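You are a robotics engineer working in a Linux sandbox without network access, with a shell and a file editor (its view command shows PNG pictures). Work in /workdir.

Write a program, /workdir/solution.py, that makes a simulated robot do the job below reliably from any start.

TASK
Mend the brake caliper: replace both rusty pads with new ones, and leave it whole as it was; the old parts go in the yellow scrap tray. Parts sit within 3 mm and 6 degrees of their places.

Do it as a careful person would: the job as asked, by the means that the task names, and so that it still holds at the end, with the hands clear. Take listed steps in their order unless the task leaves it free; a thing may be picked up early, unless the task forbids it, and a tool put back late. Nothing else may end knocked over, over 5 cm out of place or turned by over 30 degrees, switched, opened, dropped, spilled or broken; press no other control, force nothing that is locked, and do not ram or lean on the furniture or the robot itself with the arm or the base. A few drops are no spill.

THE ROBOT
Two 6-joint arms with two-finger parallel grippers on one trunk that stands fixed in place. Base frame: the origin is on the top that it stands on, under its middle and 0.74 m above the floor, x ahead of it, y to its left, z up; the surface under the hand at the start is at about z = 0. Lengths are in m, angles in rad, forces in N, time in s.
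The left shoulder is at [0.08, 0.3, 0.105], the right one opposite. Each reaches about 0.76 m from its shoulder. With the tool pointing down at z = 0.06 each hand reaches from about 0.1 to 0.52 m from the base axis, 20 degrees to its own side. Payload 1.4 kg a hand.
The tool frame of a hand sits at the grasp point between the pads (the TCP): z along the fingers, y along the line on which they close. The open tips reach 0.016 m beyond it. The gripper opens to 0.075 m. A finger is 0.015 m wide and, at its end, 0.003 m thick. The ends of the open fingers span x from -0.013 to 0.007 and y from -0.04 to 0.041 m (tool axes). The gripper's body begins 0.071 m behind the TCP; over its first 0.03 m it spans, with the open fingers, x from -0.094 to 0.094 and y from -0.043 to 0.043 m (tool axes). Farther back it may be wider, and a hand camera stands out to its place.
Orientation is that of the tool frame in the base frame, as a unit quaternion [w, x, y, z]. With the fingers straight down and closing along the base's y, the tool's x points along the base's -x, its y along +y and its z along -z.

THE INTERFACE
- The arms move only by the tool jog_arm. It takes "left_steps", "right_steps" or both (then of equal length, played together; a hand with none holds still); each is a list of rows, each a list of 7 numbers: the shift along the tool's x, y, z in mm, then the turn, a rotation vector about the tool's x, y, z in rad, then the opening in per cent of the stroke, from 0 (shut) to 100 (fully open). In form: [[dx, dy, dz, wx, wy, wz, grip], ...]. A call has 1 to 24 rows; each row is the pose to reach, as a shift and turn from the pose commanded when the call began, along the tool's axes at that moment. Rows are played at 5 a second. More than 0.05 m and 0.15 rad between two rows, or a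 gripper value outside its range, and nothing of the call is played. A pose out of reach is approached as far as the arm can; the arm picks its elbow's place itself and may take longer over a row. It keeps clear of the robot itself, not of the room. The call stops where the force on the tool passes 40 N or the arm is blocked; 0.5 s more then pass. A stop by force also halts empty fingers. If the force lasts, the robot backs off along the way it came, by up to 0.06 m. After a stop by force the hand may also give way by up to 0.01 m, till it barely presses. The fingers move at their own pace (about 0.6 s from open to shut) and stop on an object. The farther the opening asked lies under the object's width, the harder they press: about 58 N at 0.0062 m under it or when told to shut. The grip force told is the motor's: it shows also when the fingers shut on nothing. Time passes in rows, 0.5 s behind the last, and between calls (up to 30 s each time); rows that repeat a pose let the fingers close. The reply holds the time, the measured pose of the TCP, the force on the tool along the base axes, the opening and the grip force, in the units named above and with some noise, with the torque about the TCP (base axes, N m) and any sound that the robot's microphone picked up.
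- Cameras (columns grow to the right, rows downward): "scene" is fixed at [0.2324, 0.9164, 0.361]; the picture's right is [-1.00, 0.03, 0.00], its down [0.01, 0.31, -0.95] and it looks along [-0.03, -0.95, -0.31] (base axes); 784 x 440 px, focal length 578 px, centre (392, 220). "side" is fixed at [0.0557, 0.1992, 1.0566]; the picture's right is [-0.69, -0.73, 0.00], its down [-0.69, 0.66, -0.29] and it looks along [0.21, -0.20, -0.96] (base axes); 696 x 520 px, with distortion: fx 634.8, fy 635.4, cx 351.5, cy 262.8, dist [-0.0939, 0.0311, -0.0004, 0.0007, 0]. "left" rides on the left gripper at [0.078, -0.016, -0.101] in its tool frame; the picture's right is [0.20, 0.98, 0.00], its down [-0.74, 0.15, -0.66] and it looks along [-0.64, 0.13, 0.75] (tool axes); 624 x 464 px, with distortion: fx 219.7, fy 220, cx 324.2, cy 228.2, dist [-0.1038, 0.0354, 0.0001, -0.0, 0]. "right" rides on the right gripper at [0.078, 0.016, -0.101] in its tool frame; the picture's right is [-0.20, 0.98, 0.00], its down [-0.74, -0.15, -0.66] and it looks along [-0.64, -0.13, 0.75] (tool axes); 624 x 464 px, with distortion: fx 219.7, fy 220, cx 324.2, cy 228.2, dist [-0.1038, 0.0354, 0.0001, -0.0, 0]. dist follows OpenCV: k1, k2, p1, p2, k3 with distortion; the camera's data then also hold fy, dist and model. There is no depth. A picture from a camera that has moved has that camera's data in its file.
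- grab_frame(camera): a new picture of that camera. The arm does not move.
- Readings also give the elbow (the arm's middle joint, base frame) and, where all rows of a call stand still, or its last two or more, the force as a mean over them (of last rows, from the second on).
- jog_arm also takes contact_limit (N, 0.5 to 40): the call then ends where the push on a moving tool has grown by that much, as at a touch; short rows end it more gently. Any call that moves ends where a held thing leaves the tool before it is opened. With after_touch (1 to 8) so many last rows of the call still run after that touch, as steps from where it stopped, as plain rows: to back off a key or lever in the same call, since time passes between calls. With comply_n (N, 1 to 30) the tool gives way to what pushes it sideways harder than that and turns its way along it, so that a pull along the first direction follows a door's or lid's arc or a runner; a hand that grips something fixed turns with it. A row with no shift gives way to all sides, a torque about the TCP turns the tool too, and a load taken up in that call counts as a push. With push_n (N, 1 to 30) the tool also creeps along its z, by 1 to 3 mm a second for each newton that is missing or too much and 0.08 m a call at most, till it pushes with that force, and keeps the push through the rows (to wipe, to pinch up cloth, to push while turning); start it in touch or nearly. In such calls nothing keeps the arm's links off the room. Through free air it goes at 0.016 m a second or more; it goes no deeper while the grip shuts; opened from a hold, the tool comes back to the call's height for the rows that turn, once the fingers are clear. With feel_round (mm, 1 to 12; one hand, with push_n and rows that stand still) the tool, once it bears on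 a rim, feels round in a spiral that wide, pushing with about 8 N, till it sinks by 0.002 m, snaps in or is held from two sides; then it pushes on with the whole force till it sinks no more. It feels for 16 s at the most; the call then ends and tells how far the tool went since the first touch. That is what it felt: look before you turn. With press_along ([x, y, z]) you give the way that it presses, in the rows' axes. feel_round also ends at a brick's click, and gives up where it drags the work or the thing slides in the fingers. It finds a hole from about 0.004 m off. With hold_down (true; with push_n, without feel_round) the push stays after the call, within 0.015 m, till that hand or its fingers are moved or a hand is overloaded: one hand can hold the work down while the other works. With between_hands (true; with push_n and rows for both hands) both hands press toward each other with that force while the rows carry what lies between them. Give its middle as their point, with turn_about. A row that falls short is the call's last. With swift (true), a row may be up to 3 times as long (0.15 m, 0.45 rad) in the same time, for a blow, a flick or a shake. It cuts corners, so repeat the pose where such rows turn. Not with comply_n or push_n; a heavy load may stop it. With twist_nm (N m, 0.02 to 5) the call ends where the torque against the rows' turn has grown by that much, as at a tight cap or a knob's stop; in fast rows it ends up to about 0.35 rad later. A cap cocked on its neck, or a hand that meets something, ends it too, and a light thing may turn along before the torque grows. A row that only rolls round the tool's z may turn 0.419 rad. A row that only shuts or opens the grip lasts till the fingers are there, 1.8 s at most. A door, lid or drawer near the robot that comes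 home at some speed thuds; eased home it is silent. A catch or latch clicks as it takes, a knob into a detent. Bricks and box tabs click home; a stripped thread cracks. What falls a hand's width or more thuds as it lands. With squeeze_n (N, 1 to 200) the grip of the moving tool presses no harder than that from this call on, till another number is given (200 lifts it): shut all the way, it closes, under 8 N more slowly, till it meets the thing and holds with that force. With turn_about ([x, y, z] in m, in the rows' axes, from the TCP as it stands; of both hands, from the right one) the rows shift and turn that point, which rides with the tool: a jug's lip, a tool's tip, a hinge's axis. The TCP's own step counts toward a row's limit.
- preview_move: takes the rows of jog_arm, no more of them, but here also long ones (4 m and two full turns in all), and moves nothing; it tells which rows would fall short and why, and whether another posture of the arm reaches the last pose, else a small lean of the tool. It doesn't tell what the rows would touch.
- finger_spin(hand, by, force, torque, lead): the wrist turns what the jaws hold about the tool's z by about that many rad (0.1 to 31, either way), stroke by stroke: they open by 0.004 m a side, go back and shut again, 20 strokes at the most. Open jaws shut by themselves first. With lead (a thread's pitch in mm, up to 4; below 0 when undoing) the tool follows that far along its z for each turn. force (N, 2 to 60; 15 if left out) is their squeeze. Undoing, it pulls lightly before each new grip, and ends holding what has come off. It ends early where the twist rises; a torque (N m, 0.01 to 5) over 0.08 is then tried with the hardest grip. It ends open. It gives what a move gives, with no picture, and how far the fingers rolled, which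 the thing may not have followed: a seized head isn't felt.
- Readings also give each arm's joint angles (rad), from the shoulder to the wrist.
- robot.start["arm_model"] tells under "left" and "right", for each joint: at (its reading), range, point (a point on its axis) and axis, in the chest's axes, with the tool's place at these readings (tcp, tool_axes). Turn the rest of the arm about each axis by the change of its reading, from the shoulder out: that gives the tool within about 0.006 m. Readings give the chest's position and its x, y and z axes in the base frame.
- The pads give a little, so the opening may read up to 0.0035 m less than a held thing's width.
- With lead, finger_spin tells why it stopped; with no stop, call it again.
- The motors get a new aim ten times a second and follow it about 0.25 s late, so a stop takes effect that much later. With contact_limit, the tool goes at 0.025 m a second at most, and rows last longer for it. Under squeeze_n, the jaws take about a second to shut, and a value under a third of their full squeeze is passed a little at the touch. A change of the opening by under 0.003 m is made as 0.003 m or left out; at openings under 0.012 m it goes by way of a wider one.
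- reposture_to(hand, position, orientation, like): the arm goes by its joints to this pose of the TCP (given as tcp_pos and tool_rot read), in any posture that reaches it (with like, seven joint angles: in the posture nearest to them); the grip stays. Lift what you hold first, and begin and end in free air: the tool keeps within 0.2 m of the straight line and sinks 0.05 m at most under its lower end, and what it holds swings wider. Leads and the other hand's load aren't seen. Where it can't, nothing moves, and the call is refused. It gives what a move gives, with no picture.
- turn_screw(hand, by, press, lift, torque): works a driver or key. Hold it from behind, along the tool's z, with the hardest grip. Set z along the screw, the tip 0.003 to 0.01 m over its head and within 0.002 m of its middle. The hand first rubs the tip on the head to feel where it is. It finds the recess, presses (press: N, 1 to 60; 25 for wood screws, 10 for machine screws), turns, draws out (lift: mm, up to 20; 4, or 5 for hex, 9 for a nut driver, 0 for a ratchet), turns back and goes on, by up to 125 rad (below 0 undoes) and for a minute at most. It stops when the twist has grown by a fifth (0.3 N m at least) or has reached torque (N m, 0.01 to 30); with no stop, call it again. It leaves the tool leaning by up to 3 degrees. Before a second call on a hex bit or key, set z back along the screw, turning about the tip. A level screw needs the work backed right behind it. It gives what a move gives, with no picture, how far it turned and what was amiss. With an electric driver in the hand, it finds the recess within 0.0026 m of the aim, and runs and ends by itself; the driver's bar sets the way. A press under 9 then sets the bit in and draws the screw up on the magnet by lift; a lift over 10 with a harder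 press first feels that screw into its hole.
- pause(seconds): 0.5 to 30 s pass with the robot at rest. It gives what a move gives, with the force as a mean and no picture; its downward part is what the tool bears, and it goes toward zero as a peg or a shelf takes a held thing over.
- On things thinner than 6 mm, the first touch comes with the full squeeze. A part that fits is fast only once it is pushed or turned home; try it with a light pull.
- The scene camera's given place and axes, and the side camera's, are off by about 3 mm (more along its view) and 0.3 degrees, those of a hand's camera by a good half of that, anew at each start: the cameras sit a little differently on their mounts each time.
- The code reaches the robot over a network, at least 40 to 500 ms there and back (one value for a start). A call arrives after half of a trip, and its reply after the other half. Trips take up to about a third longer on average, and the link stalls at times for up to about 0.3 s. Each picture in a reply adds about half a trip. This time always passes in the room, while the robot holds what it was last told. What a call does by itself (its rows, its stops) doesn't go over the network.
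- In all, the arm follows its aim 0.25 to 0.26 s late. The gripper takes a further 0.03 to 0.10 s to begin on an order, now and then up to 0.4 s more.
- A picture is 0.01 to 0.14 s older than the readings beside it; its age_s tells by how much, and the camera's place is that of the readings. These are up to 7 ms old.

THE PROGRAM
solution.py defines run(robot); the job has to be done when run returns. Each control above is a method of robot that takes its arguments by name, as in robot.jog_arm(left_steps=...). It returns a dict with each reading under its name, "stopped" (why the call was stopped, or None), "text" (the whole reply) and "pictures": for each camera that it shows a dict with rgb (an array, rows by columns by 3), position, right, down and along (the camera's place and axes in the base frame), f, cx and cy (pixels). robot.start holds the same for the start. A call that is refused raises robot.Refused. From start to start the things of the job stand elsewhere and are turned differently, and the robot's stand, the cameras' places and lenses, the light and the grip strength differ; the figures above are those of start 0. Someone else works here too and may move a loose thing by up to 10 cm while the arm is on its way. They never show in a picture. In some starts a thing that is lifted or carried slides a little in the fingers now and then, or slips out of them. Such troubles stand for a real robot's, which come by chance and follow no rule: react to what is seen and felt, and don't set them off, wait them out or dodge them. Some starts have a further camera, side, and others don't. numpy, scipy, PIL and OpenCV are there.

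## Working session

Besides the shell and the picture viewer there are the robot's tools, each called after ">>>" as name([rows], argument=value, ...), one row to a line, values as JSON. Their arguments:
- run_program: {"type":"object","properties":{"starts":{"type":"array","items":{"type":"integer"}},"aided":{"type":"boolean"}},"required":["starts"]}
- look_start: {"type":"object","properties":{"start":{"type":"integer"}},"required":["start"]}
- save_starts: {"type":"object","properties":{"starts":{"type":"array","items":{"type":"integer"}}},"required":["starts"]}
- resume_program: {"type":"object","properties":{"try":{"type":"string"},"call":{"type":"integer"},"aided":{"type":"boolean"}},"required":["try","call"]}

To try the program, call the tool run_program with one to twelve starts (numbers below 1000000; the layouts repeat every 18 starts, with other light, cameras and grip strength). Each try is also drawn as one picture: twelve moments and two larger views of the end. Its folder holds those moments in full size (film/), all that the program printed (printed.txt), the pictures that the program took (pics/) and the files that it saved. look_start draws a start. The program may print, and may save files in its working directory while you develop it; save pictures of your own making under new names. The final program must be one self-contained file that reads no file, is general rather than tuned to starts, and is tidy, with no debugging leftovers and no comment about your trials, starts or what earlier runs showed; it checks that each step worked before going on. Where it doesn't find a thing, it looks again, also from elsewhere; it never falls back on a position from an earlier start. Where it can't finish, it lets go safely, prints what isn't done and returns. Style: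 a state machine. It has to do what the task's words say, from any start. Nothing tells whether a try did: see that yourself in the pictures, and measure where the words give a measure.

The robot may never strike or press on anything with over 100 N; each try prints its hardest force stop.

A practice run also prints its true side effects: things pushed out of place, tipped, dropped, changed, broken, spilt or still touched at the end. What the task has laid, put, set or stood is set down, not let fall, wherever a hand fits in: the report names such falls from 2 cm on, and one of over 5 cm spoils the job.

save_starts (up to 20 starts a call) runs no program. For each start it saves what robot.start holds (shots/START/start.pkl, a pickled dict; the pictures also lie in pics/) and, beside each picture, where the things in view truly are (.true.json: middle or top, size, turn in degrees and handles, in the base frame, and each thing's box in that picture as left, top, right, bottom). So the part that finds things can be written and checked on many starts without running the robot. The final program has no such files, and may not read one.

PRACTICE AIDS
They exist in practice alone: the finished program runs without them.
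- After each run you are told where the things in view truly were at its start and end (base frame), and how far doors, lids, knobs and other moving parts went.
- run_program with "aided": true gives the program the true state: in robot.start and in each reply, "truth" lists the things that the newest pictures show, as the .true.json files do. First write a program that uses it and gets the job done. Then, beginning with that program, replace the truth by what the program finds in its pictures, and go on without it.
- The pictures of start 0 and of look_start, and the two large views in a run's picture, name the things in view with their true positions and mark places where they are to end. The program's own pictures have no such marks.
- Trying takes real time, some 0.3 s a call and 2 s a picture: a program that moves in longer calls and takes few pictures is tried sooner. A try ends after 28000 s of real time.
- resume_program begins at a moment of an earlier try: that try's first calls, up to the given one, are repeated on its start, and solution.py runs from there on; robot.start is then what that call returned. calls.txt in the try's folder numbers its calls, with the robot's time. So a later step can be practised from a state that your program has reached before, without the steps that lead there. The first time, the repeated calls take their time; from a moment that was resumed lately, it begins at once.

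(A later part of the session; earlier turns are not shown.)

```bash
cd /workdir && cat src/d_arm.py
```

```text
# ------------------------------------------------------------------------------ arms

STROKE = 75.
CRUISE, CARRY = 135, 175    # heights of the tool on its way when it is empty and when it carries something
JOINT_STIFFNESS = np.array([130, 130, 130, 12.5, 12.5, 12.5]) * 1000  # N mm per rad


class Trouble(Exception):
    """A step did not work."""


def falls_short(text, row):
    """Whether the robot's reply names this row among those that it cannot reach."""
    return f' {row} (row ' in text


class Belief:
    """Kalman filter over all that is estimated. Each subject has six numbers and a method to correct them."""

    def __init__(self):
        self.slots, self.covariance = {}, np.zeros((0, 0))

    def loosen(self, subject, keep, spreads):
        """Keep this share of what is known about a subject, and add fresh doubt."""
        if subject not in self.slots:
            self.slots[subject] = slice(len(self.covariance), len(self.covariance) + 6)
            self.covariance = np.pad(self.covariance, (0, 6))
        slot = self.slots[subject]
        self.covariance[slot] *= np.reshape(keep, (-1, 1))
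        self.covariance[:, slot] *= keep
        self.covariance[slot, slot] += np.diag(spreads ** 2)

    def predict(self, dependence):
        """Covariance of a pose that depends on these subjects, and the gain that traces a change back to them."""
        slopes = np.zeros((6, len(self.covariance)))
        for subject, matrix in dependence.items():
            slopes[:, self.slots[subject]] = matrix
        covariance = slopes @ self.covariance @ slopes.T
        return covariance, np.linalg.solve(covariance, slopes @ self.covariance).T

    def correct(self, change):
        for subject, slot in self.slots.items():
            subject.correct(change[slot])

    def sharpen(self, covariance, gain, information):
        self.covariance -= gain @ (covariance - np.linalg.inv(np.linalg.inv(covariance) + information)) @ gain.T
        self.covariance = (self.covariance + self.covariance.T) / 2


class JointOffsets:
    """By how much the joints truly stand off their readings."""

    def __init__(self, belief, degrees):
        self.angles, self.spreads = np.zeros(6), np.radians(degrees)
        belief.loosen(self, 0, self.spreads)

    def correct(self, change):
        self.angles += change


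class Arm:
    """One arm. Its goals and its `pose` are true poses: the joint offsets are allowed for."""

    def __init__(self, robot, side, belief):
        self.robot, self.side, self.belief = robot, side, belief
        model, chest = robot.start['arm_model'][side], np.array(robot.start['chest position'])
        self.used = np.flatnonzero(np.linalg.norm(model['axis'], axis=1) > .5)
        self.rest, self.limits = np.array(model['at'])[self.used], np.array(model['range'])[self.used]
        self.pivots = (np.array(model['point'])[self.used] + chest) * 1000
        self.axes = np.array([model['axis'][k] / np.linalg.norm(model['axis'][k]) for k in self.used])
        self.rest_tool = pose(nearest_rotation(model['tool_axes']), (np.array(model['tcp']) + chest) * 1000)
        self.wrist = apply(inverse(self.rest_tool), self.pivots[5]
                           + self.axes[5] * (self.axes[5] @ (self.pivots[4] - self.pivots[5])))
        self.sign = sign = 1 if side == 'left' else -1
        self.mount = pose(nearest_rotation([[.2025 * sign, .9793, 0], [-.7388, .1525 * sign, -.6564],
                                            [-.6428, .1332 * sign, .7544]]), (77.7, -16 * sign, -101.4))
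        self.away = tool_at((200, 490 * sign, 170), 55 * sign, 20)
        self.lasting, self.play = JointOffsets(belief, [1.5, 1.5, 1.5, 2, 2, 3.5]), JointOffsets(belief, [.3] * 6)
        self.read(robot.start)
        self.command, self.opening, self.trim = self.reading, self.width, np.zeros(6)
        self.joints_at_look = self.joints
        self.load = None    # the opening at which it has gripped something

    def read(self, reply):
        w, x, y, z = reply[self.side + '_tool_rot']
        self.reading = pose(Rotation.from_quat([x, y, z, w]).as_matrix(),
                            np.array(reply[self.side + '_tcp_pos']) * 1000)
        self.joints = np.array(reply[self.side + '_joint angles'])[self.used]
        self.width = reply[self.side + '_grip_width'] * 1000
        self.heard = str(reply.get('heard') or '')
        self.reply = reply  #D

    @property
    def offsets(self):
        return self.lasting.angles + self.play.angles

    @property
    def pose(self):
        return self.chain(self.joints + self.offsets)[0] @ inverse(self.chain(self.joints)[0]) @ self.reading

    @property
    def camera(self):
        return self.pose @ self.mount

    def chain(self, joints):
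        """The tool's pose, and each joint's pivot and axis."""
        frame, pivots, axes = np.eye(4), [], []
        for pivot, axis, change in zip(self.pivots, self.axes, joints - self.rest):
            pivots.append(apply(frame, pivot))
            axes.append(frame[:3, :3] @ axis)
            turned = rotation(axis * change)
            frame = frame @ pose(turned, pivot - turned @ pivot)
        return frame @ self.rest_tool, np.array(pivots), np.array(axes)

    def jacobian(self, joints, point):
        _, pivots, axes = self.chain(joints)
        return np.vstack([np.cross(axes, point - pivots).T, axes.T])

    def posture(self, tools):
        """Joint angles, but for a constant, of one or many tool poses; NaN where a pose is out of reach."""
        def in_plane(points):
            return np.hypot(*(points - self.pivots[0]).T[:2]) - 1j * points.T[2]

        wrist = tools[..., :3, :3] @ self.wrist + tools[..., :3, 3]
        yaw = np.arctan2(*(wrist - self.pivots[0]).T[1::-1])
        x, y, z = (tools[..., 0, :3] + 1j * tools[..., 1, :3]).T * np.exp(-1j * yaw)
        pitch = np.arctan2(-tools[..., 2, 2], z.real)
        shoulder, elbow, knuckle = in_plane(self.pivots[1:4])
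        upper, fore = abs(elbow - shoulder), abs(knuckle - elbow)
        rest_wrist = in_plane(apply(self.rest_tool, self.wrist))
        rest_pitch = np.angle(in_plane(self.pivots[5]) - rest_wrist)
        span = in_plane(wrist) - (rest_wrist - knuckle) * np.exp(1j * (pitch - rest_pitch)) - shoulder
        cosine = (abs(span) ** 2 - upper ** 2 - fore ** 2) / (2 * upper * fore)
        bend = np.arccos(np.where(abs(cosine) <= 1, cosine, np.nan))
        lift = np.angle(span) - np.arctan2(fore * np.sin(bend), upper + fore * np.cos(bend))
        return np.stack([-self.sign * yaw, lift, bend, pitch - lift - bend,
                         self.sign * np.arcsin(z.imag), -self.sign * np.arctan2(x.imag, y.imag)], -1)

    def solve(self, tools):
        """True joint angles for one or many tool poses."""
        return self.rest + self.posture(tools) - self.posture(self.rest_tool)

    def margin(self, tools):
        """Degrees left at these poses to the nearest joint limit, or to a nearly straight elbow."""
        joints = self.solve(tools) - self.offsets
        gaps = np.minimum(joints - self.limits[:, 0], self.limits[:, 1] - joints).min(-1)
        return np.nan_to_num(np.degrees(np.minimum(gaps, joints[..., 2] - .8)), nan=-90)

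    def give(self, direction):
        """Millimetres that the tool gives way for each newton along this direction."""
        arms = direction @ self.jacobian(self.joints, self.reading[:3, 3])[:3]
        return (arms ** 2 / JOINT_STIFFNESS).sum()

    def aim(self, goal, force=(0, 0, 0), leeway=.005):
        """The pose to command so that the tool comes to rest at the goal while it presses with this force."""
        joints = self.solve(goal)
        if np.isnan(joints).any():
            raise Trouble(f'the {self.side} hand cannot reach a place')
        wind_up = np.asarray(force) @ self.jacobian(joints, goal[:3, 3])[:3] / JOINT_STIFFNESS
        joints = joints - self.offsets + wind_up
        return self.chain(np.clip(joints, self.limits[:, 0] + leeway, self.limits[:, 1] - leeway))[0]

    def rows(self, targets):
        """The rows for these poses; their turns run on past half a turn without a jump."""
        rows, turn = [], np.zeros(3)
        for step in inverse(self.command) @ np.array(targets):
            short = turn_of(step)
            long = short * (1 - 2 * np.pi / max(np.linalg.norm(short), 1e-9))
            turn = short if np.linalg.norm(short - turn) <= np.linalg.norm(long - turn) else long
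            rows.append([*step[:3, 3].tolist(), *turn.tolist(), float(np.clip(self.opening / STROKE * 100, 0, 100))])
        return {self.side + '_steps': rows}

    def send(self, targets, step=30., turn=.12, **options):
        """Command these poses one after the other, along straight lines."""
        path, last = [], self.command
        for target in targets:
            way = offset(target, last)
            count = int(max(np.linalg.norm(way[:3]) / step, np.linalg.norm(way[3:]) / turn)) + 1
            path += [nudged(last, way * k / count) for k in range(1, count)] + [target]
            last = target
        for stretch in (path[first:first + 22] for first in range(0, len(path), 22)):
            lead = inverse(self.reading) @ self.command
            reply = self.robot.jog_arm(**self.rows(stretch), **options)
            self.read(reply)
            self.command = (self.reading if reply['stopped'] else
                            self.reading @ lead if falls_short(reply['text'], len(stretch)) else stretch[-1])
            if self.load and (self.width < .8 * self.load - 1 or 'left the tool' in str(reply['stopped'])):
                self.load, self.opening = None, self.load + 14
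                raise Trouble(f'something slipped out of the {self.side} hand')
            if reply['stopped']:
                raise Trouble(f'the {self.side} hand was stopped: {reply["stopped"]}')

    def glide(self, *goals, force=(0, 0, 0)):
        """Go slowly and straight through goals nearby."""
        self.send([nudged(self.aim(goal, force), self.trim) for goal in goals], 12., .06)

    def settle(self, goal, within=.5, tries=3):
        """In free air, work off what the soft joints fall short of the goal."""
        for _ in range(tries):
            miss = offset(goal, self.pose)
            if np.abs(miss[:3]).max() < within and np.abs(miss[3:]).max() < .01 * within + .002:
                break
            wanted = offset(self.command, self.aim(goal)) + .7 * miss
            self.trim = np.clip(wanted, [-8] * 3 + [-.04] * 3, [8] * 3 + [.04] * 3)
            self.glide(goal)

    def route(self, goal, height):
        """Commands that lead up to a height, across, and down to the goal."""
        start, end = (at(z=max(0, height - frame[2, 3])) @ frame for frame in (self.pose, goal))
        first, last = self.solve(start), self.solve(end)
        if np.isnan(first + last).any():
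            raise Trouble(f'the {self.side} hand cannot reach a place')
        count = int(max(distance(start, end) / 28, np.abs(last - first).max() / .1)) + 1
        across = [pose(self.chain(first + (last - first) * k)[0][:3, :3], (start + (end - start) * k)[:3, 3])
                  for k in np.linspace(0, 1, count + 1)]
        return [self.aim(frame, leeway=.05) for frame in across] + [self.aim(goal)]

    def reaches(self, goal):
        """Whether the robot's own body leaves the way to a goal free."""
        route = self.route(goal, CRUISE)
        route = route[:-1:len(route) // 23 + 1] + route[-1:]
        text = self.robot.preview_move(**self.rows(route))['text']
        log('preview', self.side, goal[:3, 3].round(), len(route), text[:150]) if 'fall short' in text else 0  #D
        return not falls_short(text, len(route)) and "robot's body" not in text

    def travel(self, goal, height=CRUISE):
        self.trim = np.zeros(6)
        self.send(self.route(goal, height), 32., .14)
        if distance(self.reading, self.command) > 12 or angle(self.reading, self.command) > 4:
            log('RESYNC', self.side, offset(self.reading, self.command))  #D
            self.command = self.reading
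            self.glide(goal)

    def set_opening(self, opening, **options):
        self.opening = opening
        self.send([self.command] * 3, **options)

    def look(self):
        """A new picture. The joints' play is the less certain the farther they have turned since the last one."""
        keep = .9 * np.exp(-np.abs(self.joints - self.joints_at_look) / .15)
        self.play.angles *= keep
        self.belief.loosen(self.play, keep, np.sqrt(1 - keep ** 2) * self.play.spreads)
        self.joints_at_look = self.joints
        return View(self.robot.grab_frame(camera=self.side)['pictures'][self.side])

    def own_parts(self):
        """The hand as its own camera sees it."""
        tool = inverse(self.mount)
        return [(FINGERS[side], tool @ at(y=side * self.width / 2)) for side in SIGNS] + [(PALM, tool)]

    def calibrate(self, view):
        """Find where the camera sits on the hand from the outline of the open fingers."""
        jaws = Body(sum((placed(finger_parts(side, DARK), at(y=side * self.width / 2)) for side in SIGNS), []), 1.5)
        tool = inverse(self.mount)
        covariance = np.diag(in_radians((4, 4, 4, .1, .1, .1)) ** 2)
        result = fit(view, jaws, tool, [(PALM, tool)], tool, covariance, (8, 6, 4, 3, 2, 2, 2))
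        log('calibrate', self.side, result.quality, offset(inverse(result.pose), self.mount)[:3])  #D
        if result.quality > .4:
            self.mount = inverse(result.pose)
        return result.quality > .4
```

```bash
cd /workdir && cat src/e_world.py
```

```text
# ------------------------------------------------------------------------- the bench

# How far a thing may be from where it is expected: x, y, z in mm and turns in degrees, along its own axes.
ON_TABLE = (15, 15, .2, .15, .15, 10)
STANDING = (12, 12, .3, .3, 3, 10)
LYING = (15, 15, 3, 4, 4, 12)
LEANING = (10, 10, 4, 5, 5, 8)
IN_SLOT = (1, 1, .4, .5, 2, 1.5)
ON_PADS = (2, 3, 2, 5, 4, 4)
IN_LUG = (4, .4, .4, .01, 2, 1.5)
IN_FINGERS = (1.5, .4, 2, 1, 4, 1)
SLIDING = (.25, .2, 3, .5, 1, .5)
SWINGING = (4, .5, 6, 2, 10, 2)
DRIFT = (.3, .3, .3, .3, .3, .3)
EASY = 25
CLEARLY = .12    # by how much a fit has to be better to count against the expected one
# The ways in which each body can rest on the table: its pose, the turns to try, and its slack.
PAD_RESTS = [(np.eye(4), range(0, 360, 15), STANDING), (at(pitch=-90), range(0, 360, 15), LYING),
             (at(z=15, pitch=90), range(0, 360, 15), LYING)]
RESTS = {CALIPER: [(np.eye(4), range(-20, 21, 10), ON_TABLE)], TRAY: [(np.eye(4), range(-90, 90, 10), ON_TABLE)],
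         HOLDER: [(np.eye(4), range(0, 360, 10), ON_TABLE)], OLD_PAD: PAD_RESTS, NEW_PAD: PAD_RESTS,
         SPRING: [(np.eye(4), range(0, 180, 10), ON_TABLE)], PIN: [(at(z=6.5, pitch=3), range(0, 360, 10), LYING)]}
# Balls that outline the hand and one finger, in the tool frame: x, y, z, radius.
PALM_BALLS = np.array([(85, 0, -108, 26), (45, 0, -118, 18), (-44, 0, -120, 36), (-44, 0, -170, 60), (-108, 0, -167, 42)]
                      + [(x, y, -92, 22) for x in (-75, -40, -5) for y in (-25, 25)], float)
FINGER_BALLS = np.array([(3, 2, 14, 2), (-4, 2, 14, 2), (3, 2, 5, 3), (-11, 2, 5, 3), (1, 3, -5, 4), (-19, 2, -5, 4),
                         (-1, 5, -20, 7), (-16, 4, -20, 7), (-31, 3, -20, 6), (-4, 9, -42, 11), (-27, 7, -42, 11),
                         (-49, 4, -42, 9), (-5, 12, -62, 13), (-75, 4, -64, 10)], float)
# The robot's own mast and shoulders: x, y and z ranges.
ROBOT_BOXES = np.array([[(-60, 50), (-50, 50), (0, 60)], [(-90, 25), (-25, 25), (0, 600)]]
                       + [[(0, 120), (y - 45, y + 45), (0, 160)] for y in (-300, 300)]
                       + [[(15, 105), (y - 105, y + 105), (0, 6)] for y in (-300, 300)], float)

Guess = namedtuple('Guess', 'place slack parent local pivot', defaults=[np.eye(4)])


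class Thing:
    """A body on the bench. It rides with its parent, which is another thing, an arm or nothing."""

    def __init__(self, belief, name, body, material, place='lost', slack=ON_TABLE, parent=None, local=np.eye(4)):
        self.belief, self.name, self.body, self.material = belief, name, body, material
        self.boxes = np.array([np.c_[corners.min(0), corners.max(0)] for corners, _ in body.parts])
        self.place, self.left_at = place, None    # left_at: where it last left a hand
        self.is_now(place, slack, parent, local)

    @property
    def pose(self):
        return self.local if self.parent is None else self.parent.pose @ self.local

    @property
    def known(self):
        return self.place != 'lost' and (not isinstance(self.parent, Thing) or self.parent.known)

    def is_now(self, place, slack, parent, local, pivot=np.eye(4)):
        """Note where the thing has got to, and how far it may be off there about a frame of its own."""
        if self.place == 'held':
            self.left_at = apply(self.pose, self.body.middle)[:2]
        self.place, self.slack, self.parent, self.local, self.pivot = place, in_radians(slack), parent, local, pivot
        self.doubt()

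    def lose(self):
        self.is_now('lost', ON_TABLE, None, self.pose)

    def doubt(self):
        self.belief.loosen(self, 0, self.slack)

    def correct(self, change):
        self.local = self.local @ self.pivot @ nudged(np.eye(4), change) @ inverse(self.pivot)


def centred(body, rest):
    """A resting pose, shifted so that the body's middle is over the origin."""
    return at(*-apply(rest, body.middle)[:2]) @ rest


def box_distance(boxes, points):
    """Distance from each point to the nearest of the boxes."""
    beyond = np.maximum(np.maximum(boxes[:, :, 0] - points[:, None], points[:, None] - boxes[:, :, 1]), 0)
    return np.linalg.norm(beyond, axis=2).min(1)


class Bench:
    """What is known of the things, and the ways of looking at them."""

    def __init__(self, belief):
        self.belief, self.things = belief, []

    def add(self, *description):
        self.things.append(Thing(self.belief, *description))
        return self.things[-1]

    def scene(self, arm, without=()):
        to_camera = inverse(arm.camera)
        return arm.own_parts() + [(thing.body, to_camera @ thing.pose) for thing in self.things
                                  if thing not in without and thing.known]

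    def clearance(self, points, thing):
        """Distance from each point to the robot or to anything known other than this thing."""
        gaps = box_distance(ROBOT_BOXES, points)
        for other in self.things:
            if other is not thing and other.known:
                local = apply(inverse(other.pose), points)
                near = np.linalg.norm(local - other.body.middle, axis=1) < other.body.radius + 70
                gaps[near] = np.minimum(gaps[near], box_distance(other.boxes, local[near]))
        return gaps

    def gaps(self, thing, tools, opening):
        """The least gap round the hand at each of these poses; it counts for more the nearer it is to the tips."""
        fingers = FINGER_BALLS + (0, opening / 2, 0, 0)
        balls = np.vstack([PALM_BALLS, fingers, fingers * (1, -1, 1, 1)])
        centres = (np.einsum('nij,bj->nbi', tools[:, :3, :3], balls[:, :3]) + tools[:, None, :3, 3]).reshape(-1, 3)
        gaps = np.minimum(self.clearance(centres, thing), centres[:, 2]).reshape(-1, len(balls)) - balls[:, 3]
        return (gaps * np.maximum(120 / (35 - balls[:, 2]), 1)).min(1)

    def ease(self, thing, grip, frames, wanted=True):
        """How freely a grip takes the thing at each of these poses, up to EASY; below 0 it cannot.

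        It is the least of the joints' margins in degrees and of the gaps round the hand in millimetres.
        """
        tools = frames @ grip.pose
        carried = tools.copy()
        carried[:, 2, 3] = CARRY
        margins = [grip.arm.margin(tools), grip.arm.margin(at(z=70) @ tools), grip.arm.margin(carried) + 30]
        ease = np.min(margins, axis=0).clip(max=EASY) * wanted
        ease[ease > 0] = np.minimum(ease[ease > 0], self.gaps(thing, tools[ease > 0], grip.opening))
        return ease

    def free_spots(self, thing, radius, farthest):
        """Poses on the table, upright or lying as now, that leave a thing this much room, and the room to spare."""
        rests = [centred(thing.body, rest) for k, (rest, _, _) in enumerate(RESTS[thing.body])
                 if k == 0 or rest[2, :3] @ thing.pose[2, :3] > .7]
        pitch = 10 + 5 * len(rests) ** 2
        places = np.array([(x, y, 15.) for x in np.arange(110, farthest, pitch) for y in np.arange(-260, 261, pitch)])
        room = self.clearance(places, thing) - radius
        turns = np.array([at(yaw=yaw) @ rest for rest in rests for yaw in range(0, 360, 15)])
        spots = np.vstack([pose(place=(x, y, 0)) @ turns for x, y, _ in places[room > 0]])
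        return spots, np.repeat(room[room > 0] + 2, len(turns))

    @staticmethod
    def lies_in(thing, tray):
        corners = apply(inverse(tray.pose) @ thing.pose, thing.body.corners)
        return tray.known and (np.abs(corners.mean(0) - tray.body.middle) < (62, 82, 30)).all()

    def outline(self, arm, thing):
        """The shape to look for, with the pads that stand in it if it is the holder, and the rest of the scene."""
        contents = [part for part in self.things if part.parent is thing and part.place == 'holder']
        parts = [piece for part in contents for piece in placed(part.body.parts, part.local)]
        return Body(thing.body.parts + parts, 3) if parts else thing.body, self.scene(arm, [thing] + contents)

    def expectation(self, arm, thing, body):
        """How uncertain a thing's pose is in the camera's frame, and the gain for what is learnt about it."""
        centre, dependence, link = apply(thing.pose, body.middle), {}, thing
        while isinstance(link, Thing):
            dependence[link], link = levers(link.pose @ link.pivot, centre), link.parent
        if link is not arm:
            dependence[arm.lasting] = dependence[arm.play] = -arm.jacobian(arm.joints + arm.offsets, centre)
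        to_camera = np.kron(np.eye(2), arm.camera[:3, :3].T)
        return self.belief.predict({subject: to_camera @ matrix for subject, matrix in dependence.items()})

    def measure(self, arm, view, thing, starts=()):
        """Fit a thing to the view, from where it is expected or from other starts."""
        body, others = self.outline(arm, thing)
        covariance, gain = self.expectation(arm, thing, body)
        expected = inverse(arm.camera) @ thing.pose
        reaches = (10, 7, 5, 3, 2, 2) if thing.parent is None else (6, 4, 3, 2, 2)
        result = max((fit(view, body, start, others, expected, covariance, reaches) for start in starts or [expected]),
                     key=lambda found: found.quality)
        self.last = (expected, result, others)  #D
        return result, body, covariance, gain

    def sight(self, arm, view, thing, good=.4, starts=()):
        """Measure a thing and, if the fit is good, learn from it."""
        self.belief.loosen(thing, 1, np.minimum(thing.slack / 4, in_radians(DRIFT)))
        result, body, covariance, gain = self.measure(arm, view, thing, starts)
        note(self, arm, view, thing, *self.last, good)  #D
        if result.quality < good:
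            return False
        for _ in range(3):
            self.belief.correct(gain @ centred_offset(body, result.pose, inverse(arm.camera) @ thing.pose))
        self.belief.sharpen(covariance, gain, result.information / 2)
        return True

    def follow(self, arm, view, thing):
        """Sight a held thing, which may have slid down between the fingers, or else have swung."""
        pivot = inverse(arm.camera) @ thing.pose @ thing.pivot
        starts = [pivot @ at(z=z, pitch=swing) @ inverse(thing.pivot) for swing in (0, -14, 14) for z in (0, 4, 8)]
        self.belief.loosen(thing, 1, in_radians(SLIDING))
        quality = self.measure(arm, view, thing, starts[:3])[0].quality
        if quality < .65:
            covariance = self.belief.covariance.copy()
            self.belief.loosen(thing, 1, in_radians(SWINGING))
            if self.sight(arm, view, thing, max(.4, quality + CLEARLY), starts):
                return True
            self.belief.covariance = covariance
        return self.sight(arm, view, thing, .3, starts[:3])

    def track(self, arm, view, thing, good=.45):
        """Sight a thing; if it fits only so-so where it is expected, search its neighbourhood for a better fit."""
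        quality = self.measure(arm, view, thing)[0].quality
        if quality < good + .2:
            covariance = self.belief.covariance.copy()
            self.belief.loosen(arm.play, 1, arm.play.spreads)
            if thing.body is not CALIPER:
                thing.doubt()
            if self.sight(arm, view, thing, max(good, quality + CLEARLY), self.neighbours(arm, view, thing)):
                return True
            self.belief.covariance = covariance
        return self.sight(arm, view, thing, good)

    def neighbours(self, arm, view, thing):
        """The expected pose of a thing in the view, and those near it that match the colours best."""
        body, others = self.outline(arm, thing)
        span = np.clip(2.5 * np.sqrt(np.linalg.eigvalsh(self.expectation(arm, thing, body)[0][:3, :3])[-1]), 20, 70)
        to_camera, centre = inverse(arm.camera), at(*apply(thing.pose, body.middle))
        guesses = [to_camera @ centre @ at(z=z * span, yaw=yaw) @ inverse(centre) @ thing.pose
                   for yaw in (-7, 0, 7) for z in (-.25, 0, .25)]
        found = search(view, body, guesses, grid(span, span / 10) @ to_camera[:3, :3].T, others)
        return [to_camera @ thing.pose] + [start for _, start in found[:4]]

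    def hot_spots(self, arm, view, thing, near, count):
        """Places on the table, rather near than far, where the view shows most of a thing's colour."""
        pitch, size = 4, thing.body.radius
        x, y = np.meshgrid(np.arange(60, 540, pitch), np.arange(-480, 540, pitch))
        points = apply(inverse(arm.camera), np.c_[x.ravel(), y.ravel(), np.full(x.size, thing.body.middle[2])])
        pixels = view.project(points)
        heat = np.zeros(len(points), np.float32)
        seen = np.flatnonzero(view.shows(pixels) & (points[:, 2] > 30))
        heat[seen] = view.classes[pixels[seen, 1].astype(int), pixels[seen, 0].astype(int), thing.material]
        hot = np.flatnonzero(heat > .3)
        hidden = cast(self.scene(arm, [thing]), points[hot] / points[hot, 2:])[1]
        heat[hot[(hidden == thing.material) | (hidden == HAND)]] = 0
        heat = cv2.GaussianBlur(np.where(heat > .3, heat, 0).reshape(x.shape), (0, 0), size / pitch / 4)
        heat = np.where(heat > .1, heat, 0) / (1 + (np.hypot(x - near[0], y - near[1]) / 200) ** 2)
        spots = []
        while len(spots) < count and heat.max() > 0:
            best = heat.argmax()
            spots.append((x.flat[best], y.flat[best]))
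            heat[np.hypot(x - x.flat[best], y - y.flat[best]) < .8 * size] = 0
        return spots

    def discover(self, arm, view, thing, near):
        """Guesses at where a thing rests on the table or leans on something, from the colours in the view."""
        to_camera, (whole, others) = inverse(arm.camera), self.outline(arm, thing)
        reach = min(.8 * thing.body.radius, 60)
        shifts = grid(reach, reach / 10) @ to_camera[:3, :3].T
        spots, found = self.hot_spots(arm, view, thing, near, 4), []
        for (x, y), (rest, yaws, slack) in itertools.product(spots, RESTS[thing.body]):
            rest = centred(thing.body, rest)
            guesses = [to_camera @ at(x, y, yaw=yaw) @ rest for yaw in yaws]
            found += [(score, Guess('table', slack, None, arm.camera @ frame, inverse(rest)))
                      for score, frame in search(view, whole, guesses, shifts, others)[:2]]
        found = [(score, guess) for score, guess in sorted(found, key=lambda entry: -entry[0])
                 if self.clearance(apply(guess.local, [thing.body.middle]) + (0, 0, 5), thing)[0] > 3]
        log('discover', thing.name, [(round(float(s), 2), g[3][:3, 3].round(), round(yaw_of(g[3] @ g[4]))) for s, g in found[:3]])  #D
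        guesses = [guess for score, guess in found[:5] if score > .45]
        if thing.body in (OLD_PAD, NEW_PAD, SPRING):
            fall = Fall(view, arm.camera, whole, others)
            rests = [centred(whole, rest) for rest, _, _ in RESTS[whole]]
            guesses += [Guess('fallen', LEANING, None, frame, inverse(frame) @ at(*apply(frame, whole.middle)))
                        for places in [[near]] + [fall.in_line(spot) for spot in spots[:2]]
                        for frame in fall.poses(places, rests)[:6]]
        return guesses

    def identify(self, arm, view, thing, guesses):
        """Take up the guess whose edges and colours fit the view best, if they fit well; a firm rest counts for more."""
        merits = []
        for guess in guesses:
            thing.is_now(*guess)
            result, body, _, _ = self.measure(arm, view, thing)
            pattern = template(view, body, result.pose, self.outline(arm, thing)[1], rim=False)
            colours = view.likeness(*pattern) if pattern else 0
            firm = thing.slack[2] < 3
            edges = result.quality * min(result.count / (90 if firm else 140), 1) * thing.known
            log(f'   guess {guess[0]} {guess[1] is LEANING} q{result.quality:.2f} n{result.count} l{colours:.2f}', apply(arm.camera @ result.pose, body.middle).round(), (arm.camera @ result.pose)[2, :3])  #D
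            merits.append((edges > .55 and colours > .4) * edges * colours ** .5 * (1 if firm else .9))
        if max(merits, default=0) > 0:
            thing.is_now(*guesses[np.argmax(merits)])
            if self.sight(arm, view, thing):
                return True
        thing.lose()
        return False

    def is_bare(self, arm, view, centre, radius):
        """Whether the table shows empty round a point, as far as it is in sight."""
        shifts = grid(radius, 4)
        points = apply(inverse(arm.camera), shifts[np.linalg.norm(shifts, axis=1) <= radius] + [*centre[:2], 0])
        free = points[view.shows(view.project(points)) & (cast(self.scene(arm), points / points[:, 2:])[2] < 0)]
        log('bare', len(free) / len(points), view.likeness(free, np.full(len(free), TABLE)) if len(free) else 0)  #D
        return len(free) > .3 * len(points) and view.likeness(free, np.full(len(free), TABLE)) > .75
```

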